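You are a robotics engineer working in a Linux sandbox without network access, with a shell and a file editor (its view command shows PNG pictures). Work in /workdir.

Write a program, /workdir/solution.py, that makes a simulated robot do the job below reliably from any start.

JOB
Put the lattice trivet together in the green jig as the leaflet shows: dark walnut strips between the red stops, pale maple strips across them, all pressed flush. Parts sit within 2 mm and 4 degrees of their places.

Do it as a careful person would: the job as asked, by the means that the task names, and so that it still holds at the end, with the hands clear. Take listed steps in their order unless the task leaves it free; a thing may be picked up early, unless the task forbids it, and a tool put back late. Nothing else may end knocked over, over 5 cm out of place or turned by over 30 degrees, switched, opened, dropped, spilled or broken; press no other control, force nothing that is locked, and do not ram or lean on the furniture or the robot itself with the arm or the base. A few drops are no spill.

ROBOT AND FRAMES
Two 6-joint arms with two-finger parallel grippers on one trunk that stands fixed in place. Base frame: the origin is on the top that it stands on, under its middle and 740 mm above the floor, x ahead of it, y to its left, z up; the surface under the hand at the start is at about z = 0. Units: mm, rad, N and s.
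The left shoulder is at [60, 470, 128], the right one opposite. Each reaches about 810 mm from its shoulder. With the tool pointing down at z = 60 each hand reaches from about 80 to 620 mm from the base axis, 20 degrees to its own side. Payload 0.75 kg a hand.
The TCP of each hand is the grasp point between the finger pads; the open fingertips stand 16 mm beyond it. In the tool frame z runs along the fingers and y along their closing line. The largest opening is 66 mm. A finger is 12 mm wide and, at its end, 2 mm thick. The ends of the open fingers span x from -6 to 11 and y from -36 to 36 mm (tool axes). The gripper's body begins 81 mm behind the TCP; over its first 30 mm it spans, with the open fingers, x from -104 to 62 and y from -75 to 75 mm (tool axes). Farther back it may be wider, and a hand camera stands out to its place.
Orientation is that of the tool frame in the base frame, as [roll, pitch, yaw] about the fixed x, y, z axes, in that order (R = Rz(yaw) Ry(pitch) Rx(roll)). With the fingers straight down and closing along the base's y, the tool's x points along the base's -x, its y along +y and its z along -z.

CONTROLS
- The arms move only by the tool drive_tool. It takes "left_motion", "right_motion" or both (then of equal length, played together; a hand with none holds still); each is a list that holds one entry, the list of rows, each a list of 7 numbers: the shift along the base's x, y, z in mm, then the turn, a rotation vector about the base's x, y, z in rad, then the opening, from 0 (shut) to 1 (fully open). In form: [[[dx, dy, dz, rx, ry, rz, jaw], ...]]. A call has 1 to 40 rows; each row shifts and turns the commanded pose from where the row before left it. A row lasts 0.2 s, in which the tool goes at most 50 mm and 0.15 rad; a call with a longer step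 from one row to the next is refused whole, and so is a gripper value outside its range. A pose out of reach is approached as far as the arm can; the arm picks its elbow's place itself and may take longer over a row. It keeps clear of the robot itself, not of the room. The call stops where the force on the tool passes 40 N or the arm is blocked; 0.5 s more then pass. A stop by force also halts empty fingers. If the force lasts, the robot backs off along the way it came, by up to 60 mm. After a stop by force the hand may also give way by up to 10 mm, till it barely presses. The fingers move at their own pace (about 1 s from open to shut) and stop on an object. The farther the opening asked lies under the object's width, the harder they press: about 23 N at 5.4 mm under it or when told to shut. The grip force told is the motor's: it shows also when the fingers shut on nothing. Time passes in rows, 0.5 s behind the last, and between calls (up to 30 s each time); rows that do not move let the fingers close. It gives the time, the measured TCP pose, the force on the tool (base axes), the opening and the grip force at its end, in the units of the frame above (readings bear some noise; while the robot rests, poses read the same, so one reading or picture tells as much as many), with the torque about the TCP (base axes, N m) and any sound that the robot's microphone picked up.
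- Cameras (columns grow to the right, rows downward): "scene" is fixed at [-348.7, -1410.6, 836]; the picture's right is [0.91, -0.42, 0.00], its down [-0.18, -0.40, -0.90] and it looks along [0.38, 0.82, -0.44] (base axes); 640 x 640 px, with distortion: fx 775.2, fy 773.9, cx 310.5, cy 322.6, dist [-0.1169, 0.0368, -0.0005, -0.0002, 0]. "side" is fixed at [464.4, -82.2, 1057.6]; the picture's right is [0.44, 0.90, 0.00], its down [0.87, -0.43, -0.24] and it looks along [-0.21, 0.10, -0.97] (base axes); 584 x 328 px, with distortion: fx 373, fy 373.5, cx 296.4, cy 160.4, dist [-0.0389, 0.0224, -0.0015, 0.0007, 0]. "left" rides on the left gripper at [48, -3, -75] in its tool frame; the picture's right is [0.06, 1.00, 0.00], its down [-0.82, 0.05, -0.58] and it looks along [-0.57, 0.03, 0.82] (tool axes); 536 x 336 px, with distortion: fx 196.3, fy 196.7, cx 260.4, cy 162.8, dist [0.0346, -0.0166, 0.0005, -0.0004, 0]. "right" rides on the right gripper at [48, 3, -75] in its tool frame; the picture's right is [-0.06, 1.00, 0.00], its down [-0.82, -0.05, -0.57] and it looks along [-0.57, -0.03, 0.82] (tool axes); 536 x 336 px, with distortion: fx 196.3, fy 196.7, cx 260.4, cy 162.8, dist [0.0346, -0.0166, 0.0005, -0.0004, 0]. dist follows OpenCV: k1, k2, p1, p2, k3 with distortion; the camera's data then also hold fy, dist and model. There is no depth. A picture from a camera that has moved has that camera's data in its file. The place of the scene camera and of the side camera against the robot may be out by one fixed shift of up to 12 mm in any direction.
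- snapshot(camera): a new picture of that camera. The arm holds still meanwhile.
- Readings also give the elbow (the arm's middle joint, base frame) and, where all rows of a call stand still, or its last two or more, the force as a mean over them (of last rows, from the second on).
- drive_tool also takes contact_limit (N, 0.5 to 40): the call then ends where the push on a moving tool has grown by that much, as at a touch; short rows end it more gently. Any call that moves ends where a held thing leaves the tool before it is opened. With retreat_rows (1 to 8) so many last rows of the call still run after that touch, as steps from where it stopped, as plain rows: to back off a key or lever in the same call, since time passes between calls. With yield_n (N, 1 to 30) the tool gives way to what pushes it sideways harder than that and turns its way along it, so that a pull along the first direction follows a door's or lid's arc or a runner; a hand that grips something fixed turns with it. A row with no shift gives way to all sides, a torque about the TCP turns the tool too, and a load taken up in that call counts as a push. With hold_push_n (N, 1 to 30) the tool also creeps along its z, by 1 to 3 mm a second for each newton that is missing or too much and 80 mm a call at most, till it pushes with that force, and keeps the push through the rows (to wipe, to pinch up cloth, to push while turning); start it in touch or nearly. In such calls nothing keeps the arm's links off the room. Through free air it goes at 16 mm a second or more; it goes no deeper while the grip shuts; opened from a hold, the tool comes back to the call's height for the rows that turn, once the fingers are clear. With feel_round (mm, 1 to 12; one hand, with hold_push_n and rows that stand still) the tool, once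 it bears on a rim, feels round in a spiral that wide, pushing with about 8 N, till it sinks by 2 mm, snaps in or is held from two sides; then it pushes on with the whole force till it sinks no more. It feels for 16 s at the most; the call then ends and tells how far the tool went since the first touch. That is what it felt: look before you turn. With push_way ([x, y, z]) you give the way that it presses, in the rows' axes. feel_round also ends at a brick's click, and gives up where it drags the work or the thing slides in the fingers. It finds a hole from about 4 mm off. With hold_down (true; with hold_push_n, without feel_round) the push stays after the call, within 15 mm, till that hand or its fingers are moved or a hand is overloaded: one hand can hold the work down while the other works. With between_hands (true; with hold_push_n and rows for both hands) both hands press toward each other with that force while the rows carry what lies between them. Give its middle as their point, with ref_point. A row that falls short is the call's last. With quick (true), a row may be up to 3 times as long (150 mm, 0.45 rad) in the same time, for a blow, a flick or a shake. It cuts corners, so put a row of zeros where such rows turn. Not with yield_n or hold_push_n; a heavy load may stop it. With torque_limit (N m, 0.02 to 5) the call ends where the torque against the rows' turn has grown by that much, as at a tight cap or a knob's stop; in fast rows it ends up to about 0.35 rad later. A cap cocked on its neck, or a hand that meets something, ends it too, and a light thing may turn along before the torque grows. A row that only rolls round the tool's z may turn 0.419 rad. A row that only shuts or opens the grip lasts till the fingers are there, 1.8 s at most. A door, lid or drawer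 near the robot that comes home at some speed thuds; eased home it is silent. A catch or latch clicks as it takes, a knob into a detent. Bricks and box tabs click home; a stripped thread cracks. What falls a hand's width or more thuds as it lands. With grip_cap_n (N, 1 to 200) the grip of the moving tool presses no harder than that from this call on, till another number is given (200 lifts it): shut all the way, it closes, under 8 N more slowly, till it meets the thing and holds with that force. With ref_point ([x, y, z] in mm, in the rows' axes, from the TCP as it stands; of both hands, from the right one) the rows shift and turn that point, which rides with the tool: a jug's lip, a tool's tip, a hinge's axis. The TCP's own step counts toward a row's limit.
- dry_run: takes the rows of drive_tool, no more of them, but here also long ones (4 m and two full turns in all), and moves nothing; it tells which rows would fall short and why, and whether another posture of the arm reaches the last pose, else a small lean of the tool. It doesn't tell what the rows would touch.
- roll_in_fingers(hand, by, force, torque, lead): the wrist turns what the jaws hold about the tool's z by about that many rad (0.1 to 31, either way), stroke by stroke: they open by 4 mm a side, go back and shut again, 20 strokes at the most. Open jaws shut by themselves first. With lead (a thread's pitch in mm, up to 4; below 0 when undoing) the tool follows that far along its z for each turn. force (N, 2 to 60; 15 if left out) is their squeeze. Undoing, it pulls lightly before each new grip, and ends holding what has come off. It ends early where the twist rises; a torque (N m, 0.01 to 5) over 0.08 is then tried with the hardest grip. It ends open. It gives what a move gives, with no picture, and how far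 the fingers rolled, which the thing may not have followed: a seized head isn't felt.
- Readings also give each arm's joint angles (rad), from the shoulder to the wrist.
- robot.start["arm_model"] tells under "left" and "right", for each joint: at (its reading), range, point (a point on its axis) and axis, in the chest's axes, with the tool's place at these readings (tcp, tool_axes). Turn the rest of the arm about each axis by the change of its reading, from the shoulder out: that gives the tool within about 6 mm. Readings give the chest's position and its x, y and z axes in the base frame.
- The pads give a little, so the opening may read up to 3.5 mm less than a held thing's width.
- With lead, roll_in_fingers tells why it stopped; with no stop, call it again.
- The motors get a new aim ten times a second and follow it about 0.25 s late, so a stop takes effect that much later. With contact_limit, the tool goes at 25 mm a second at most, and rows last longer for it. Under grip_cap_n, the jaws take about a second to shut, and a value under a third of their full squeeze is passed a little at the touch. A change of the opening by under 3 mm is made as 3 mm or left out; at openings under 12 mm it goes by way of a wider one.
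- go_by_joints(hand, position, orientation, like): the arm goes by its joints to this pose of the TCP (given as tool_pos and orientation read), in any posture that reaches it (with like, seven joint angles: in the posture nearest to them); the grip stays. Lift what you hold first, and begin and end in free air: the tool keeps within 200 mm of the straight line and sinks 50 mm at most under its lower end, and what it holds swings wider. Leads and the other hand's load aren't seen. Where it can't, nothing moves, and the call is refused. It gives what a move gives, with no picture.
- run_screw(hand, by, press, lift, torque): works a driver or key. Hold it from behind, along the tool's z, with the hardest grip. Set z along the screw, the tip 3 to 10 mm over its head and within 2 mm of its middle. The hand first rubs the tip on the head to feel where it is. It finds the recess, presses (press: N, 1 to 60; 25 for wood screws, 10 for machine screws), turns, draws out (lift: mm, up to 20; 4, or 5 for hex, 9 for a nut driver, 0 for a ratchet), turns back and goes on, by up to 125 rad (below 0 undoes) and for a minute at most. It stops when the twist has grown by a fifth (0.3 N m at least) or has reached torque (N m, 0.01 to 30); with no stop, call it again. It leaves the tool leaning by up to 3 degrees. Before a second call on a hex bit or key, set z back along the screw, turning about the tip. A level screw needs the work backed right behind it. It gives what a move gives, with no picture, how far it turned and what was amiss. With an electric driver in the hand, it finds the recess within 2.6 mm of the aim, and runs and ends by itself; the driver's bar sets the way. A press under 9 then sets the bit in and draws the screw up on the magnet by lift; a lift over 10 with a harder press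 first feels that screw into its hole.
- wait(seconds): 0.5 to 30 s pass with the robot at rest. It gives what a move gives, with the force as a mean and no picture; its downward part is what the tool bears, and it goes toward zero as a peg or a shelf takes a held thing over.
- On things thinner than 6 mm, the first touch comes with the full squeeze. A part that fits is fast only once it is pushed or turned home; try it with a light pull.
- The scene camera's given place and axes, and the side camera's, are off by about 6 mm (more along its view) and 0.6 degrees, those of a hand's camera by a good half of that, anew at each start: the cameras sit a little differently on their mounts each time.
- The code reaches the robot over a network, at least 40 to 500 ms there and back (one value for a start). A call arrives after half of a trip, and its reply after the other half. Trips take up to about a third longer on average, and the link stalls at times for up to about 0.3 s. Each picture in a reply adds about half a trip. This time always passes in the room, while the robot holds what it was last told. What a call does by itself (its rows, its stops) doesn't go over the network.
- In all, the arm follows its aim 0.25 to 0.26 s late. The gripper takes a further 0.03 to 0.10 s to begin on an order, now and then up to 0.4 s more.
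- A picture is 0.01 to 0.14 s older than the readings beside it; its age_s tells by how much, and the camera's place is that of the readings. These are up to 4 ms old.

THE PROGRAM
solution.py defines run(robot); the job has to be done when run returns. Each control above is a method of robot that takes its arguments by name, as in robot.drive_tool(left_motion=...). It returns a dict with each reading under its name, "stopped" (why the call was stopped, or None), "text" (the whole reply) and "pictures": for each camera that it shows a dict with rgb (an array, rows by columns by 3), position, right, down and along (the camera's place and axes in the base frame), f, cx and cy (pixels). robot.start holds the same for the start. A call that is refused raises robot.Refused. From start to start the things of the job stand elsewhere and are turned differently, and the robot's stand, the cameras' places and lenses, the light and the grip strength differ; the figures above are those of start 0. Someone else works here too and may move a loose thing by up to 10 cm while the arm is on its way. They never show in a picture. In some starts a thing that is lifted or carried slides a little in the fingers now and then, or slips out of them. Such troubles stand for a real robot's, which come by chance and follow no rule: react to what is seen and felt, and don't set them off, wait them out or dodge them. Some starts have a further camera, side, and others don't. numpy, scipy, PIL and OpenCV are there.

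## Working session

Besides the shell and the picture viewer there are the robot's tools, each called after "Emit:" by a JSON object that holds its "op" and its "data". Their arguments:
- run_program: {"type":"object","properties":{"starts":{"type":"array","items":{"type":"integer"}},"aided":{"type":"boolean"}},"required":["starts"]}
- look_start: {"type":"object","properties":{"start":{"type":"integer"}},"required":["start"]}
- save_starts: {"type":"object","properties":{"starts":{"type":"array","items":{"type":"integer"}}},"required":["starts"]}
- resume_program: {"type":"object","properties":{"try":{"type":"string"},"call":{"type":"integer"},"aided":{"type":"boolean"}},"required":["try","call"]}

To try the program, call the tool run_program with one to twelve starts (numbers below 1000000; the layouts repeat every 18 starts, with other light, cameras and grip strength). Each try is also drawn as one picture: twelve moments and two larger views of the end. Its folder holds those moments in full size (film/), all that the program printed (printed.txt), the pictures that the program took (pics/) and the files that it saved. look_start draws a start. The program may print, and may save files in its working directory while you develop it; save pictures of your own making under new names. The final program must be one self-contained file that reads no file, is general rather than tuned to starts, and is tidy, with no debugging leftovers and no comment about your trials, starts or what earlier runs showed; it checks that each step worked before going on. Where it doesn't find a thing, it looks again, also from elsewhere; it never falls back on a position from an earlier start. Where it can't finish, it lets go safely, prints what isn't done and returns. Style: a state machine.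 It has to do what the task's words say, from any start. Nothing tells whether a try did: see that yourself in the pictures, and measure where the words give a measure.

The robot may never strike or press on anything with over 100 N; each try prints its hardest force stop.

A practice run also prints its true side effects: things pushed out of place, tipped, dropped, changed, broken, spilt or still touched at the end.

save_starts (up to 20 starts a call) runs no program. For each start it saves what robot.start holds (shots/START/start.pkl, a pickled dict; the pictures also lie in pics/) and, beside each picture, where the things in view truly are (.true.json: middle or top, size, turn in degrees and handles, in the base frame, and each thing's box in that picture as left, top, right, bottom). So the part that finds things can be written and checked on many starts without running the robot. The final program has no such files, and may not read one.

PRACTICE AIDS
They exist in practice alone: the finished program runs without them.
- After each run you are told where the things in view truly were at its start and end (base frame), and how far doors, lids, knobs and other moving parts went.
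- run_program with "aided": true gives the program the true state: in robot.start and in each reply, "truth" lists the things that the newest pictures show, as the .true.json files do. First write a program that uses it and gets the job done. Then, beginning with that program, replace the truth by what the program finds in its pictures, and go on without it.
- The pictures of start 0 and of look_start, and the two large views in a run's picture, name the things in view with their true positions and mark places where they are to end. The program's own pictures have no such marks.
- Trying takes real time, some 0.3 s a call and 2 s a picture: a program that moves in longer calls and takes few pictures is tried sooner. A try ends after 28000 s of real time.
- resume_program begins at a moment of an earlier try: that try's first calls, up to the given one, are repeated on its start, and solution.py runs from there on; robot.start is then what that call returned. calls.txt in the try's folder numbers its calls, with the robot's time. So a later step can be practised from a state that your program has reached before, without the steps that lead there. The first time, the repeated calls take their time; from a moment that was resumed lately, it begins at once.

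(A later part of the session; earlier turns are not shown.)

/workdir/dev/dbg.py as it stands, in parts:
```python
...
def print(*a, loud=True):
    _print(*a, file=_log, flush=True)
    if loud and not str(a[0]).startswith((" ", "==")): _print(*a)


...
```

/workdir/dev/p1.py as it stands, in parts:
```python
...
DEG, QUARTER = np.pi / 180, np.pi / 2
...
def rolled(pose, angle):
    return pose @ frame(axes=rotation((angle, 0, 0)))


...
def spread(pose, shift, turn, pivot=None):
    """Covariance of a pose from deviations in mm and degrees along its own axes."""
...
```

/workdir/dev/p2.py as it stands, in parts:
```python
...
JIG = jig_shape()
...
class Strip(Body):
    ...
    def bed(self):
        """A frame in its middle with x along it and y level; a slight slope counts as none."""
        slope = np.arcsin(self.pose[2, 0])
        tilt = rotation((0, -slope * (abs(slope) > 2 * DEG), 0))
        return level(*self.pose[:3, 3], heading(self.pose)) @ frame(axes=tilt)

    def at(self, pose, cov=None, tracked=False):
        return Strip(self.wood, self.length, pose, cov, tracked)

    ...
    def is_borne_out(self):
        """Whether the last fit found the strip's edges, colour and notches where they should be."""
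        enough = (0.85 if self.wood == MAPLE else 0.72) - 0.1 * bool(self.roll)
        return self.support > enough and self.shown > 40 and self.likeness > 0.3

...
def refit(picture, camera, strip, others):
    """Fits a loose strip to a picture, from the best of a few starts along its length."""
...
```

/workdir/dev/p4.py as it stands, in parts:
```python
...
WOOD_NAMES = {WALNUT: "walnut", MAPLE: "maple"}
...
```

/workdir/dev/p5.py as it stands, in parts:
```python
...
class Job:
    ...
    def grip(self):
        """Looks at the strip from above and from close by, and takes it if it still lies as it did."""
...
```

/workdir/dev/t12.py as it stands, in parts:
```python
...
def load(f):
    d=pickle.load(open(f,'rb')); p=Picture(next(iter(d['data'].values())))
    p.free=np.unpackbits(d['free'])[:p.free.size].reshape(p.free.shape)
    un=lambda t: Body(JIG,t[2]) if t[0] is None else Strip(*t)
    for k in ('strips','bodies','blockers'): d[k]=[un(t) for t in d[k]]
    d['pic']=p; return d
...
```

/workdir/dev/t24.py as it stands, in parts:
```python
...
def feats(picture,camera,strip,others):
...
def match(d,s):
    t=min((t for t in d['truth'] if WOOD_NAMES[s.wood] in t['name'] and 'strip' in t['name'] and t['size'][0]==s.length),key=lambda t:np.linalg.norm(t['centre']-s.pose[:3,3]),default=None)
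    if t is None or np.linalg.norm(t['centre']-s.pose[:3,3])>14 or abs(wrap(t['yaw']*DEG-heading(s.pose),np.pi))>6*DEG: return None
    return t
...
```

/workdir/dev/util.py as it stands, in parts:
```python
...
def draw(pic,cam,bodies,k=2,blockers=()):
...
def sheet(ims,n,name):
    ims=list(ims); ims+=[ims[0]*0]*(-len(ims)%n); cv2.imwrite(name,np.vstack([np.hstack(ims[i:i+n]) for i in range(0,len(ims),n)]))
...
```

```bash
cd /workdir; cat > dev/t28.py <<'EOF'
__name__='x'; exec(open('/workdir/dev/t24.py').read())
import collections
rows=[]
for f in sorted(glob.glob('/workdir/runs/01[4-9]*/d*grip.pkl')+glob.glob('/workdir/runs/020*/d*grip.pkl')):
    d=load(f); s=d['strips'][0]
    others=[b if b.shape is JIG else b.at(b.pose,None,True) for b in d['bodies']]+d['blockers']
    t=match(d,s)
    g=refit(d['pic'],d['camera'],s.at(s.pose,spread(s.bed(),(2.5,2.5,2.5),(0.5,0.8,2))),others)
    rows.append((t is not None,g.is_borne_out(),WOOD_NAMES[s.wood],s.length,s.roll,t and t['tilt'],round(g.support,2),g.shown,round(g.likeness,2),f[14:]))
print(collections.Counter(r[:3] for r in rows))
for r in rows:
    if r[0]!=r[1] or r[0] and r[8]<0.6: print(r)
EOF
time python dev/t28.py
```

```text
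Counter({(True, True, 'maple'): 191, (True, True, 'walnut'): 187, (True, False, 'walnut'): 26, (False, False, 'walnut'): 14, (False, False, 'maple'): 10, (False, True, 'walnut'): 5, (False, True, 'maple'): 1})
(False, True, 'walnut', 208.0, 0, None, 0.93, 97, 0.67, '015_start20/d049grip.pkl')
(False, True, 'maple', 208.0, 0, None, 0.97, 176, 0.97, '015_start20/d108grip.pkl')
(True, False, 'walnut', 208.0, 2, 90, 0.73, 117, 0.0, '015_start20/d133grip.pkl')
(False, True, 'walnut', 124.0, 1, None, 0.72, 139, 0.66, '015_start20/d172grip.pkl')
(False, True, 'walnut', 124.0, 1, None, 0.64, 147, 0.75, '015_start20/d173grip.pkl')
(True, False, 'walnut', 208.0, 0, 90, 0.48, 197, 0.02, '015_start20/d185grip.pkl')
(True, False, 'walnut', 208.0, 0, 90, 0.61, 181, 0.02, '015_start20/d186grip.pkl')
(False, True, 'walnut', 208.0, 0, None, 0.73, 106, 0.66, '015_start20/d188grip.pkl')
(False, True, 'walnut', 208.0, 0, None, 0.74, 182, 0.52, '015_start20/d191grip.pkl')
(True, False, 'walnut', 208.0, -2, 90, 0.66, 118, 0.0, '015_start39/d047grip.pkl')
(True, False, 'walnut', 208.0, 0, 89, 0.83, 178, 0.05, '015_start39/d049grip.pkl')
(True, False, 'walnut', 208.0, 0, 89, 0.74, 176, 0.04, '015_start39/d050grip.pkl')
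(True, False, 'walnut', 208.0, -2, 90, 0.89, 153, 0.0, '015_start39/d052grip.pkl')
(True, False, 'walnut', 208.0, -2, 90, 0.89, 145, 0.0, '015_start39/d053grip.pkl')
(True, False, 'walnut', 208.0, 0, 90, 0.85, 81, 0.17, '015_start39/d055grip.pkl')
(True, False, 'walnut', 208.0, 0, 90, 0.77, 120, 0.18, '015_start39/d056grip.pkl')
(True, False, 'walnut', 208.0, 0, 90, 0.71, 119, 0.16, '015_start39/d057grip.pkl')
(True, True, 'walnut', 208.0, 0, 90, 0.9, 154, 0.49, '015_start39/d059grip.pkl')
(True, False, 'walnut', 208.0, 0, 90, 0.82, 145, 0.28, '015_start39/d060grip.pkl')
(True, False, 'walnut', 208.0, 0, 90, 0.87, 78, 0.2, '015_start39/d062grip.pkl')
(True, False, 'walnut', 208.0, 0, 90, 0.77, 121, 0.16, '015_start39/d063grip.pkl')
(True, True, 'walnut', 208.0, 0, 90, 0.9, 153, 0.48, '015_start39/d065grip.pkl')
(True, False, 'walnut', 208.0, 0, 90, 0.84, 141, 0.2, '015_start39/d066grip.pkl')
(True, False, 'walnut', 208.0, 0, 90, 0.74, 79, 0.18, '015_start39/d068grip.pkl')
(True, False, 'walnut', 208.0, 0, 90, 0.72, 108, 0.11, '015_start39/d069grip.pkl')
(True, False, 'walnut', 208.0, 0, 90, 0.82, 143, 0.26, '015_start39/d072grip.pkl')
(True, False, 'walnut', 208.0, 0, 90, 0.85, 77, 0.18, '015_start39/d074grip.pkl')
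(True, False, 'walnut', 208.0, 0, 90, 0.75, 118, 0.2, '015_start39/d075grip.pkl')
(True, False, 'walnut', 124.0, -2, 0, 0.97, 135, 0.0, '016_start41/d048grip.pkl')
(True, False, 'walnut', 124.0, -2, 0, 0.93, 129, 0.0, '016_start41/d049grip.pkl')
(True, False, 'walnut', 124.0, -1, 90, 0.66, 147, 0.0, '018_start20/d053grip.pkl')
(True, False, 'walnut', 124.0, -1, 90, 0.61, 147, 0.0, '018_start20/d054grip.pkl')
(True, False, 'walnut', 124.0, -1, 90, 0.67, 147, 0.0, '018_start20/d060grip.pkl')
(True, False, 'walnut', 124.0, -1, 90, 0.6, 147, 0.0, '018_start20/d061grip.pkl')
real	0m15.521s
user	0m15.001s
sys	0m0.234s
```

```bash
cd /workdir; cat > dev/t29.py <<'EOF'
__name__='x'; exec(open('/workdir/dev/t24.py').read())
ims=[]
for f in ('018_start20/d053grip.pkl','018_start20/d054grip.pkl'):
    d=load('/workdir/runs/'+f); s=d['strips'][0]
    others=[b if b.shape is JIG else b.at(b.pose,None,True) for b in d['bodies']]+d['blockers']
    for q in range(4):
        g=refit(d['pic'],d['camera'],s.at(rolled(s.pose,q*QUARTER),spread(s.bed(),(2.5,2.5,2.5),(3,2,2))),others)
        print(g.roll,g.support,g.likeness,feats(d['pic'],d['camera'],g,others))
    ims.append(draw(d['pic'],d['camera'],[s],2,d['blockers']))
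sheet(ims,2,'/workdir/tmp/a.png')
EOF
python dev/t29.py
```

```text
-1 0.6586837302216708 0.0 [0.62 0.09 0.04 0.11 1.29 0.86 0.44 3.  ]
0 0.8533856566701529 0.10859066247940063 [0.62 0.07 0.16 0.09 1.28 0.85 0.44 3.  ]
1 0.8723250269164423 0.8651801347732544 [0.62 0.09 0.04 0.11 1.29 0.86 0.44 3.  ]
-2 0.8794566810905965 0.0 [0.63 0.07 0.15 0.09 1.28 0.85 0.44 3.  ]
-1 0.6089892590801761 0.0 [0.79 0.05 0.06 0.08 1.33 0.83 0.43 3.  ]
0 0.6252739218847523 0.06660902500152588 [0.79 0.06 0.25 0.08 1.32 0.85 0.41 3.  ]
1 0.8312913006030206 0.9349423050880432 [0.87 0.06 0.06 0.08 1.34 0.83 0.43 3.  ]
-2 0.7885460501976254 0.0 [0.81 0.05 0.21 0.09 1.31 0.85 0.41 3.  ]
```

View /workdir/tmp/a.png

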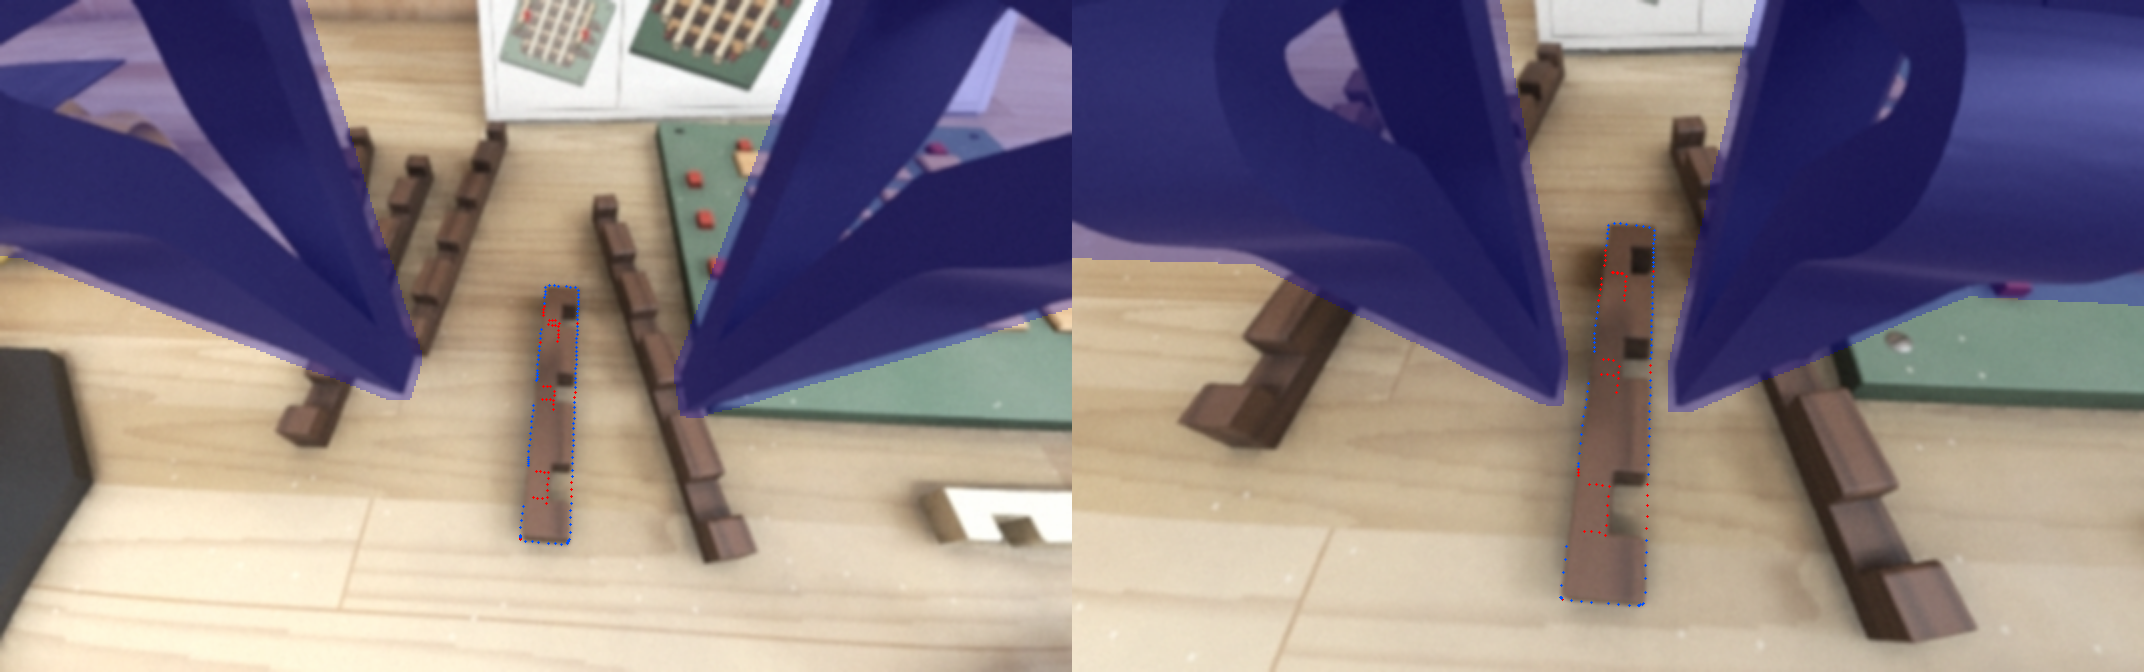

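Emit:
{"op": "run_program", "data": {"starts": [20,39,21,23], "aided": true}}

```text
start 20: the program ran to its end; ended at 855 s after 482 calls; force stops 0; side effects: none; picture: runs/021_start20/film.png
truly, at the start (base frame, mm): long walnut strip middle [188.0, 138.0, 9.0], turned 10.0 degrees; long walnut strip middle [276.0, 240.0, 9.0], turned -5.0 degrees; long walnut strip middle [226.0, 282.0, 9.0], turned -1.0 degrees; short walnut strip middle [212.0, 198.0, 9.0], turned 1.0 degrees; short walnut strip middle [304.0, 324.0, 9.0], turned 11.0 degrees; long maple strip middle [143.0, -183.0, 9.0], turned -10.0 degrees; long maple strip middle [267.0, -279.0, 9.0], turned 0.0 degrees; long maple strip middle [208.0, -340.0, 9.0], turned 0.0 degrees; short maple strip middle [175.0, -237.0, 9.0], turned -6.0 degrees; short maple strip middle [340.0, -470.0, 9.0], turned -120.0 degrees; leaflet middle [517.0, 42.0, 133.0], turned -86.0 degrees; buffing cloth middle [290.0, 515.0, 21.0], its own corners [[301.0, 512.0, 1.0], [313.0, 589.0, 1.0], [217.0, 529.0, 1.0], [255.0, 395.0, 10.0]], 19% lying open
truly, at the end (base frame, mm): long walnut strip middle [271.0, -20.0, 21.0], turned -90.0 degrees; long walnut strip middle [229.0, -20.0, 21.0], turned -90.0 degrees; long walnut strip middle [313.0, -20.0, 21.0], turned -90.0 degrees; short walnut strip middle [187.0, -20.0, 21.0], turned -90.0 degrees; short walnut strip middle [355.0, -20.0, 21.0], turned -90.0 degrees; long maple strip middle [271.0, -62.0, 21.0], turned 0.0 degrees; long maple strip middle [271.0, -20.0, 21.0], turned 0.0 degrees; long maple strip middle [271.0, 22.0, 21.0], turned -180.0 degrees; short maple strip middle [271.0, -104.0, 21.0], turned 0.0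 degrees; short maple strip middle [270.0, 64.0, 21.0], turned 180.0 degrees; buffing cloth middle [290.0, 515.0, 21.0], its own corners [[301.0, 512.0, 1.0], [313.0, 589.0, 1.0], [217.0, 529.0, 1.0], [255.0, 395.0, 10.0]], 19% lying open; tread board middle [146.0, -736.0, 9.0], turned -1.0 degrees
The strip no longer lies as it did.
All ten strips lie flush in their places.

start 39: the program ran to its end; ended at 1625 s after 823 calls; force stops 0; side effects: none; picture: runs/021_start39/film.png
truly, at the start (base frame, mm): long walnut strip middle [366.0, 39.0, 9.0], turned 0.0 degrees; long walnut strip middle [403.0, 137.0, 9.0], turned -1.0 degrees; long walnut strip middle [333.0, 191.0, 9.0], turned 3.0 degrees; short walnut strip middle [393.0, 89.0, 9.0], turned -6.0 degrees; short walnut strip middle [478.0, 258.0, 9.0], turned -1.0 degrees; long maple strip middle [301.0, -275.0, 9.0], turned -11.0 degrees; long maple strip middle [344.0, -386.0, 9.0], turned -2.0 degrees; long maple strip middle [407.0, -451.0, 9.0], turned -12.0 degrees; short maple strip middle [302.0, -347.0, 9.0], turned 2.0 degrees; short maple strip middle [417.0, -584.0, 9.0], turned -143.0 degrees; leaflet middle [622.0, -125.0, 133.0], turned -90.0 degrees; buffing cloth middle [390.0, 415.0, 21.0], its own corners [[401.0, 412.0, 1.0], [413.0, 489.0, 1.0], [317.0, 429.0, 1.0], [355.0, 295.0, 10.0]], 19% lying open
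truly, at the end (base frame, mm): long walnut strip middle [388.0, -121.0, 23.0], turned 85.0 degrees; long walnut strip middle [413.0, -120.0, 21.0], turned -90.0 degrees; long walnut strip middle [175.0, -123.0, 9.0], turned -91.0 degrees; short walnut strip middle [122.0, -177.0, 9.0], turned -84.0 degrees; short walnut strip middle [132.0, -2.0, 9.0], turned -90.0 degrees; long maple strip middle [301.0, -275.0, 9.0], turned -11.0 degrees; long maple strip middle [344.0, -386.0, 9.0], turned -2.0 degrees; long maple strip middle [407.0, -451.0, 9.0], turned -12.0 degrees; short maple strip middle [302.0, -347.0, 9.0], turned 2.0 degrees; short maple strip middle [417.0, -584.0, 9.0], turned -143.0 degrees; buffing cloth middle [390.0, 415.0, 21.0], its own corners [[401.0, 412.0, 1.0], [413.0, 489.0, 1.0], [317.0, 429.0, 1.0], [355.0, 295.0, 10.0]], 19% lying open; cork rubbing block middle [516.0, 760.0, 25.0], turned -70.0 degrees; tread board middle [246.0, -836.0, 9.0], turned -1.0 degrees
The strip has shifted in the fingers.
The long walnut strip in row +0 is not in its place.
The strip no longer lies as it did.
SET_ASIDE: stopped in row 16 (right hand): the held thing left the tool; the commanded pose is now the measured one
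The long walnut strip in row -1 is not in its place.
The strip no longer lies as it did.
The short walnut strip in row -2 is not in its place.
A fallen strip has been tipped over.
The strip no longer lies as it did.
The strip no longer lies as it did.
CARRY: stopped in row 8 (right hand): the held thing left the tool; the commanded pose is now the measured one
The long walnut strip in row +0 does not go in.
SEAT: something is in the way
The strip is put aside.
SEAT: something is in the way
The strip is put aside.
CARRY: stopped in row 7 (right hand): the held thing left the tool; the commanded pose is now the measured one
Not done: the long walnut strip in row +0.
Not done: the long walnut strip in row -1.
Not done: the short walnut strip in row -2.
Not done: the short walnut strip in row +2.
Not done: the long maple strip in row +0.
Not done: the long maple strip in row -1.
Not done: the long maple strip in row +1.
Not done: the short maple strip in row -2.
Not done: the short maple strip in row +2.

start 21: the program ran to its end; ended at 711 s after 525 calls; force stops 0; side effects: none; picture: runs/021_start21/film.png
truly, at the start (base frame, mm): long walnut strip middle [366.0, 39.0, 9.0], turned 0.0 degrees; long walnut strip middle [403.0, 137.0, 9.0], turned -1.0 degrees; long walnut strip middle [333.0, 191.0, 9.0], turned 3.0 degrees; short walnut strip middle [393.0, 90.0, 9.0], turned -6.0 degrees; short walnut strip middle [478.0, 258.0, 9.0], turned -1.0 degrees; long maple strip middle [301.0, -275.0, 9.0], turned -11.0 degrees; long maple strip middle [345.0, -386.0, 9.0], turned -2.0 degrees; long maple strip middle [407.0, -451.0, 9.0], turned -12.0 degrees; short maple strip middle [302.0, -347.0, 9.0], turned 2.0 degrees; short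 maple strip middle [418.0, -583.0, 9.0], turned -143.0 degrees; leaflet middle [622.0, -125.0, 133.0], turned -90.0 degrees; buffing cloth middle [390.0, 415.0, 21.0], its own corners [[401.0, 412.0, 1.0], [413.0, 489.0, 1.0], [316.0, 429.0, 1.0], [355.0, 295.0, 10.0]], 19% lying open
truly, at the end (base frame, mm): long walnut strip middle [371.0, -120.0, 21.0], turned 90.0 degrees; long walnut strip middle [329.0, -120.0, 21.0], turned -90.0 degrees; long walnut strip middle [413.0, -120.0, 21.0], turned -90.0 degrees; short walnut strip middle [455.0, -120.0, 21.0], turned -90.0 degrees; short walnut strip middle [287.0, -120.0, 21.0], turned -90.0 degrees; long maple strip middle [371.0, -120.0, 21.0], turned 0.0 degrees; long maple strip middle [371.0, -78.0, 21.0], turned 0.0 degrees; long maple strip middle [371.0, -162.0, 21.0], turned 0.0 degrees; short maple strip middle [371.0, -36.0, 21.0], turned 0.0 degrees; short maple strip middle [371.0, -204.0, 21.0], turned -180.0 degrees; buffing cloth middle [390.0, 415.0, 21.0], its own corners [[401.0, 412.0, 1.0], [413.0, 489.0, 1.0], [316.0, 429.0, 1.0], [355.0, 295.0, 10.0]], 19% lying open; cork rubbing block middle [516.0, 760.0, 25.0], turned -70.0 degrees; tread board middle [246.0, -836.0, 9.0], turned 0.0 degrees
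The strip no longer lies as it did.
The strip has shifted in the fingers.
All ten strips lie flush in their places.

start 23: the program ran to its end; ended at 769 s after 563 calls; force stops 0; side effects: none; picture: runs/021_start23/film.png
truly, at the start (base frame, mm): long walnut strip middle [384.0, 206.0, 9.0], turned 177.0 degrees; long walnut strip middle [360.0, 293.0, 9.0], turned 1.0 degrees; long walnut strip middle [428.0, 348.0, 9.0], turned 0.0 degrees; short walnut strip middle [334.0, 257.0, 9.0], turned -4.0 degrees; short walnut strip middle [433.0, 434.0, 9.0], turned 10.0 degrees; long maple strip middle [367.0, -134.0, 9.0], turned 0.0 degrees; long maple strip middle [381.0, -220.0, 9.0], turned -4.0 degrees; long maple strip middle [348.0, -301.0, 9.0], turned -4.0 degrees; short maple strip middle [457.0, -181.0, 9.0], turned 0.0 degrees; short maple strip middle [363.0, -406.0, 9.0], turned -24.0 degrees; leaflet middle [627.0, 73.0, 133.0], turned -91.0 degrees
truly, at the end (base frame, mm): long walnut strip middle [329.0, 30.0, 21.0], turned 90.0 degrees; long walnut strip middle [413.0, 30.0, 21.0], turned -90.0 degrees; long walnut strip middle [371.0, 30.0, 21.0], turned -90.0 degrees; short walnut strip middle [287.0, 30.0, 21.0], turned -90.0 degrees; short walnut strip middle [455.0, 30.0, 21.0], turned -90.0 degrees; long maple strip middle [371.0, -12.0, 21.0], turned 0.0 degrees; long maple strip middle [371.0, 72.0, 21.0], turned 180.0 degrees; long maple strip middle [371.0, 30.0, 21.0], turned 0.0 degrees; short maple strip middle [370.0, 115.0, 21.0], turned -180.0 degrees; short maple strip middle [371.0, -54.0, 21.0], turned 0.0 degrees; buffing cloth middle [390.0, 565.0, 21.0], its own corners [[401.0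, 562.0, 1.0], [413.0, 639.0, 1.0], [317.0, 579.0, 1.0], [355.0, 445.0, 10.0]], 19% lying open; tread board middle [246.0, -686.0, 9.0], turned -1.0 degrees; leg board middle [301.0, -855.0, 60.0], turned -92.0 degrees
The strip has left the fingers.
All ten strips lie flush in their places.
```

```bash
cd /workdir; grep -v "look \|calib\|hover\|over " runs/021_start39/log.txt | cut -c1-200 | awk 'NR>12' | head -150
```

```text
== PLAN t=67.4 pic=13
   move right 4.1 long walnut strip in row +0 [365.   34.3   8.1] -0.0 [ 369.3 -125.3   21. ] 89.8 [-62.9   0.   13.8] roll 0
== GRIP t=72.0 pic=13
       grip walnut 208.0 [365.5  34.2   8.2] -0.1 sup 0.93 198 roll 0 like 0.94 [1, 1] truth 208.0 [366.0, 39.0, 9.0] 0.0 tilt 0 [0.0, 18.0]
   grip [365.5  34.2   8.2] [ 32.5   2.3 -75.2   0.1  -0.4   0.4]
       grip walnut 208.0 [366.4  34.7   8.4] -1.1 sup 0.9 198 roll 0 like 0.98 [1, 1] truth 208.0 [366.0, 39.0, 9.0] 0.0 tilt 0 [0.0, 18.0]
   grip [366.4  34.7   8.4] [  4.    1.  -21.4   0.9  -0.5  -0.1]
   width 12.9 [-0.4 -1.  -1.5 -0.1  0.4 -0.4]
== CARRY t=82.6 pic=15
== SEAT t=90.2 pic=15
       held walnut 208.0 [ 366.1 -123.1   30.6] 90.4 sup 0.89 160 roll 0 like 0.0 [1, 0] truth 208.0 [368.0, -118.0, 31.0] 91.0 tilt 1 [21.0, 41.0]
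   inhand [ 0.3 -0.6  1.1  0.3  0.4  0.5]
   level 0 [ 1.  -0.1  2.5  1.   1.1  2.9] F [-1.8 -0.2  6.1]
   pushed [ 0.6  0.8 -0.   0.6  1.3 -0.4] F [0.  1.6 2.8]
       held walnut 208.0 [ 369.1 -125.7   20.9] 90.0 sup 0.88 130 roll 0 like 0.0 [0, 0] truth 208.0 [371.0, -120.0, 21.0] 90.0 tilt 0 [12.0, 30.0]
   inhand [ 0.2 -0.1 -0.3  0.  -0.3  0.1]
   down 3 [-0.4 -0.1 -0.5 -0.4  0.5  0.2] F [0.  1.6 2.8]
== PRESS t=112.4 pic=17
   pressed [-1.3 -0.5  0.1] F [-3.  -3.1  5.5]
   pressed [-1.4 -0.5 -0.1] F [0.2 1.4 8.9]
== CHECK t=124.3 pic=18
       slot3+0 walnut 208.0 [ 369.2 -126.2   20.3] 90.0 sup 0.9 190 roll 0 like 0.0 [0, 1] truth 208.0 [371.0, -120.0, 21.0] 90.0 tilt 0 [12.0, 30.0]
   check long walnut strip in row +0 [-0.9 -0.2 -1.6 -0.9  0.3  0.2]
== PLAN t=126.6 pic=19
   move left 5.3 long walnut strip in row -1 [332.2 185.6   8.3] 2.9 [ 327.3 -125.2   21. ] -90.2 [-65.8   0.   13.5] roll 0
== GRIP t=132.0 pic=19
       grip walnut 208.0 [331.5 184.8   8.9] 3.2 sup 0.89 198 roll 0 like 0.83 [1, 1] truth 208.0 [333.0, 191.0, 9.0] 3.0 tilt 0 [0.0, 18.0]
   grip [331.5 184.8   8.9] [ 46.3   4.2 -69.6  -0.4  -0.   -0.4]
       grip walnut 208.0 [333.9 184.5   9.4] 2.8 sup 0.95 175 roll 0 like 0.73 [1, 1] truth 208.0 [333.0, 191.0, 9.0] 3.0 tilt 0 [0.0, 18.0]
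   grip [333.9 184.5   9.4] [ 10.6  -0.6 -22.1   0.3   0.3  -0.2]
   width 13.3 [-0.4 -1.8  1.8 -0.2 -0.2 -0. ]
== CARRY t=141.3 pic=21
== SEAT t=148.9 pic=21
       held walnut 208.0 [ 328.3 -131.6   37.6] -90.6 sup 0.93 153 roll 0 like 0.0 [1, 1] truth 208.0 [330.0, -126.0, 38.0] -90.0 tilt 1 [28.0, 48.0]
   inhand [-0.2 -0.6 -0.4  0.5 -0.5  0.4]
   level 0 [0.6 0.4 2.6 0.6 0.9 2.9] F [0.5 1.6 3. ]
   pushed [-0.   0.1  1.3 -0.   0.5  1. ] F [ 2.4 -3.7  9.6]
       held walnut 208.0 [ 327.2 -125.4   22.1] -90.0 sup 0.88 138 roll 0 like 0.0 [0, 1] truth 208.0 [329.0, -120.0, 23.0] -90.0 tilt 0 [14.0, 32.0]
   inhand [-0.1 -0.  -0.2 -0.  -0.2 -0. ]
   down 3 [ 0.2 -0.4  1.   0.2  0.1  1.2] F [ 2.4 -3.7  9.6]
== PRESS t=164.3 pic=23
   pressed [-0.9 -0.9 -1.3] F [1.9 2.6 7.8]
   pressed [-1.  -0.9 -1.3] F [2.7 3.2 9.5]
== CHECK t=182.4 pic=24
       slot3-1 walnut 208.0 [ 327.6 -125.7   20.2] 89.8 sup 0.98 106 roll 0 like 0.0 [0, 0] truth 208.0 [329.0, -120.0, 21.0] -90.0 tilt 0 [12.0, 30.0]
   check long walnut strip in row -1 [-0.5 -0.2 -1.3 -0.5 -0.3 -0.4]
== PLAN t=184.5 pic=25
   move left 7.0 None [401.9 131.1   7.3] -1.5 [129.5 -64.7   9. ] -90.2 [-60.    0.   13.5] roll 0
== GRIP t=189.0 pic=25
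       grip walnut 208.0 [401.6 130.3   7.4] -1.3 sup 0.96 198 roll 0 like 0.97 [1, 1] truth 208.0 [403.0, 137.0, 9.0] -1.0 tilt 0 [0.0, 18.0]
   grip [401.6 130.3   7.4] [ 20.8  -1.4 -68.8  -0.8  -0.4  -0. ]
       grip walnut 208.0 [402.4 130.1   7.3] -1.6 sup 0.95 198 roll 0 like 0.97 [1, 1] truth 208.0 [403.0, 137.0, 9.0] -1.0 tilt 0 [0.0, 18.0]
   grip [402.4 130.1   7.3] [ -0.6   0.6 -23.6   0.5  -0.2  -0.3]
   width 12.9 [ 1.2  0.4  0.1 -0.1  0.  -0.3]
== CARRY t=198.3 pic=27
== SET_ASIDE t=206.5 pic=27
== PLAN t=215.1 pic=27
   move right 0.0 long walnut strip in row +1 [129.5 -64.7   9. ] 89.8 [ 411.3 -125.4   21. ] 89.8 [-60.    0.   13.5] roll 0
== GRIP t=220.8 pic=27
       grip walnut 208.0 [132.3 -64.1   7.5] 90.2 sup 1.0 208 roll 0 like 0.75 [1, 1] truth 208.0 [133.0, -59.0, 9.0] -90.0 tilt 0 [0.0, 18.0]
   grip [132.3 -64.1   7.5] [  3.7  19.7 -77.2   0.2  -0.    0.1]
       grip walnut 208.0 [133.2 -63.4   7.4] 90.1 sup 0.97 198 roll 0 like 0.85 [1, 1] truth 208.0 [133.0, -59.0, 9.0] -90.0 tilt 0 [0.0, 18.0]
   grip [133.2 -63.4   7.4] [ -1.    1.2 -25.1   0.3  -0.2   0. ]
   width 13.3 [-0.3 -0.9  1.3  0.3 -0.1  0.3]
== CARRY t=231.6 pic=29
== SEAT t=238.0 pic=29
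       held walnut 208.0 [ 410.4 -119.4   35.2] 89.9 sup 0.94 168 roll 0 like 0.0 [1, 0] truth 208.0 [412.0, -114.0, 36.0] -90.0 tilt 0 [26.0, 45.0]
   inhand [ 0.7  0.6 -0.  -0.4 -0.4 -0.4]
   level 0 [ 0.4 -0.3  3.4  0.4  0.2  3.3] F [-2.7 -2.3  7.4]
   pushed [ 0.4 -0.3  3.2  0.4  0.1  3.5] F [ 2.   2.  12.6]
       held walnut 208.0 [ 412.8 -125.8   24.4] 89.9 sup 0.86 142 roll 0 like 0.0 [0, 0] truth 208.0 [415.0, -121.0, 25.0] -90.0 tilt 1 [16.0, 34.0]
   inhand [ 0.  -0.1 -0.1  0.  -0.1  0.1]
   down 3 [-0.3 -1.6  3.2 -0.4 -1.4  3.7] F [ 2.   2.  12.6]
       held walnut 208.0 [ 413.2 -120.2   36.1] 89.8 sup 0.84 161 roll 0 like 0.0 [1, 0] truth 208.0 [415.0, -115.0, 37.0] -90.0 tilt 1 [27.0, 46.0]
   inhand [-0.  -0.1  0.1  0.2  0.1  0.1]
   level 0 [0.9 0.7 1.9 0.9 0.7 1.8] F [-0.6  1.   5.4]
   pushed [ 0.8  1.6 -0.9  0.8  1.5 -1.4] F [1.5 0.6 6.8]
       held walnut 208.0 [ 410.8 -125.5   20.3] 89.8 sup 0.78 142 roll 0 like 0.0 [0, 1] truth 208.0 [413.0, -120.0, 21.0] -90.0 tilt 0 [12.0, 30.0]
   inhand [ 0.1 -0.1 -0.1  0.  -0.1  0.1]
   down 3 [-0.1  0.6 -0.5 -0.1  0.4 -0.9] F [1.5 0.6 6.8]
== PRESS t=268.8 pic=33
   pressed [-0.5  0.7  1. ] F [-2.5 -0.9  7.6]
   pressed [-0.6  0.6  0.8] F [-0.2  0.5  9.1]
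== CHECK t=280.6 pic=34
       slot3+1 walnut 208.0 [ 411.1 -126.7   21. ] 89.8 sup 0.96 190 roll 0 like 0.0 [0, 1] truth 208.0 [413.0, -120.0, 21.0] -90.0 tilt 0 [12.0, 30.0]
   check long walnut strip in row +1 [-1.3  0.2 -0.6 -1.3  0.2  0.7]
== PLAN t=282.9 pic=35
   move left 7.0 None [477.  253.4   8.5] -1.1 [129.6  -4.7   9. ] -90.2 [-18.    0.   13.5] roll 0
== GRIP t=289.2 pic=35
       grip walnut 124.0 [481.6 253.7   9.8] -1.2 sup 1.0 126 roll 0 like 0.95 [1, 1] truth 124.0 [478.0, 258.0, 9.0] -1.0 tilt 0 [0.0, 18.0]
   grip [481.6 253.7   9.8] [ 21.9  -0.5 -76.1  -0.3   0.5  -0.1]
       grip walnut 124.0 [481.5 253.8   9.9] -1.2 sup 1.0 122 roll 0 like 0.88 [1, 1] truth 124.0 [478.0, 258.0, 9.0] -1.0 tilt 0 [0.0, 18.0]
   grip [481.5 253.8   9.9] [ -1.1   0.4 -24.1  -0.3   0.   -0.2]
   width 12.9 [-0.1 -0.4  0.1  0.3 -0.2  0. ]
== CARRY t=298.1 pic=37
== SET_ASIDE t=306.3 pic=37
== PLAN t=314.9 pic=37
   move right 0.0 short walnut strip in row -2 [129.6  -4.7   9. ] 89.8 [ 285.3 -125.1   21. ] 89.8 [-18.    0.   13.5] roll 0
== GRIP t=320.2 pic=37
       grip walnut 124.0 [130.4  -4.2   8.1] 89.9 sup 0.99 126 roll 0 like 0.87 [1, 1] truth 124.0 [131.0, 1.0, 9.0] -90.0 tilt 0 [0.0, 18.0]
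   grip [130.4  -4.2   8.1] [ -1.6  23.  -75.8   0.6   0.   -0.3]
       grip walnut 124.0 [130.6  -4.3   7.9] 89.6 sup 1.0 126 roll 0 like 0.84 [1, 1] truth 124.0 [131.0, 1.0, 9.0] -90.0 tilt 0 [0.0, 18.0]
   grip [130.6  -4.3   7.9] [ -0.7  -1.4 -25.1   0.4   0.5   0.1]
   width 12.9 [-0.   1.1  2.8  0.3 -0.4 -0.4]
== CARRY t=330.9 pic=39
== SEAT t=336.3 pic=39
       held walnut 124.0 [ 286.3 -119.1   34.2] 90.1 sup 0.93 98 roll 0 like 0.0 [1, 1] truth 124.0 [288.0, -114.0, 34.0] -90.0 tilt 0 [25.0, 43.0]
   inhand [-1.2  0.1 -0.6  0.7 -1.3 -0. ]
   level 0 [ 1.4 -0.9  3.1  1.4 -1.   4.1] F [-3.  -2.4  7.9]
   pushed [ 1.4 -0.9  3.1  1.4 -1.   4.1] F [-0.1 -0.2 12. ]
       held walnut 124.0 [ 288.4 -124.4   24.5] 89.7 sup 0.86 92 roll 0 like 0.0 [0, 1] truth 124.0 [289.0, -119.0, 25.0] -90.0 tilt 0 [16.0, 34.0]
   inhand [ 0.1 -0.   0.2  0.   0.5  0.1]
   down 3 [ 0.7 -3.   3.5  0.7 -3.2  3.5] F [-0.1 -0.2 12. ]
       held walnut 124.0 [ 285.8 -118.7   36.6] 89.7 sup 0.92 102 roll 0 like 0.0 [1, 1] truth 124.0 [287.0, -114.0, 37.0] -90.0 tilt 0 [28.0, 46.0]
   inhand [-0.3 -0.  -0.1  0.4 -0.   0.1]
   level 0 [ 0.7 -0.8  3.2  0.7 -0.9  3.7] F [ 1.2  1.  10.9]
   pushed [ 0.8 -0.8  2.9  0.8 -0.9  3.9] F [ 0.6  1.9 12. ]
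       held walnut 124.0 [ 288.2 -125.    24.7] 89.9 sup 0.9 92 roll 0 like 0.0 [0, 1] truth 124.0 [289.0, -120.0, 25.0] -90.0 tilt 0 [16.0, 34.0]
   inhand [ 0.1 -0.   0.2 -0.   0.5  0. ]
   down 3 [ 0.1 -3.   3.8  0.1 -2.8  3.5] F [ 0.6  1.9 12. ]
       held walnut 124.0 [ 286.2 -119.9   35.2] 89.8 sup 0.9 103 roll 0 like 0.0 [1, 1] truth 124.0 [287.0, -115.0, 35.0] -90.0 tilt 1 [26.0, 44.0]
   inhand [ 0.  -0.  -0.5  0.2 -0.7  0. ]
   level 0 [ 1.  -0.1  2.7  1.  -0.3  3.6] F [-0.1  0.1  7.6]
   pushed [ 0.1  1.1 -0.1  0.1  0.8  0.8] F [1.1 3.7 7.8]
       held walnut 124.0 [ 286.2 -125.8   21.7] 89.8 sup 0.88 97 roll 0 like 0.0 [0, 1] truth 124.0 [287.0, -120.0, 22.0] -90.0 tilt 1 [13.0, 31.0]
   inhand [ 0.2 -0.1  0.2 -0.   0.4  0. ]
   down 3 [-0.7 -0.8  0.9 -0.7 -1.   0.6] F [1.1 3.7 7.8]
== PRESS t=363.6 pic=45
   pressed [-0.4 -1.1 -1.1] F [-0.2  0.   5.9]
   pressed [-0.4 -1.1 -1.2] F [0.  0.1 9.4]
== CHECK t=374.9 pic=46
       slot3-2 walnut 124.0 [ 285.9 -125.3   19.2] 89.8 sup 0.97 105 roll 0 like 0.0 [0, 0] truth 124.0 [287.0, -120.0, 21.0] -90.0 tilt 0 [12.0, 30.0]
   check short walnut strip in row -2 [-0.3 -0.5 -3.2 -0.3 -0.6 -0.5]
       slot3-2 walnut 124.0 [ 285.8 -125.5   19.8] 90.1 sup 0.91 63 roll 0 like 0.0 [0, 0] truth 124.0 [287.0, -120.0, 21.0] -90.0 tilt 0 [12.0, 30.0]
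   check short walnut strip in row -2 [-0.4 -0.7 -1.  -0.4 -0.2 -1.4]
== PLAN t=382.4 pic=48
   move left 7.6 None [392.1  84.5   7.5] -6.5 [129.6  -4.7   9. ] -90.2 [-18.    0.   13.5] roll 0
== GRIP t=386.8 pic=48
       grip walnut 124.0 [391.3  84.6   8.6] -6.2 sup 1.0 126 roll 0 like 0.9 [1, 1] truth 124.0 [393.0, 89.0, 9.0] -6.0 tilt 0 [0.0, 18.0]
   grip [391.3  84.6   8.6] [ 19.3  -3.  -74.4  -0.5  -0.2   0.1]
       grip walnut 124.0 [391.2  84.2   9.1] -6.1 sup 0.97 126 roll 0 like 0.93 [1, 1] truth 124.0 [393.0, 89.0, 9.0] -6.0 tilt 0 [0.0, 18.0]
   grip [391.2  84.2   9.1] [ -0.4  -1.3 -20.8  -0.1  -0.4  -0.3]
   width 12.9 [-0.4  1.4  0.2  0.3  0.3  0.2]
== CARRY t=396.3 pic=50
== SET_ASIDE t=403.5 pic=50
== PLAN t=412.1 pic=50
   move right 0.6 short walnut strip in row +2 [129.6  -4.7   9. ] 89.8 [ 453.3 -125.5   21. ] 89.8 [-18.    0.   13.5] roll 0
== GRIP t=417.4 pic=50
       grip walnut 124.0 [134.1  -4.    7.5] 89.3 sup 0.99 126 roll 0 like 0.93 [1, 1] truth 124.0 [135.0, 0.0, 9.0] -90.0 tilt 0 [0.0, 18.0]
   grip [134.1  -4.    7.5] [  3.9  21.  -79.5   1.2  -0.4  -0.3]
```

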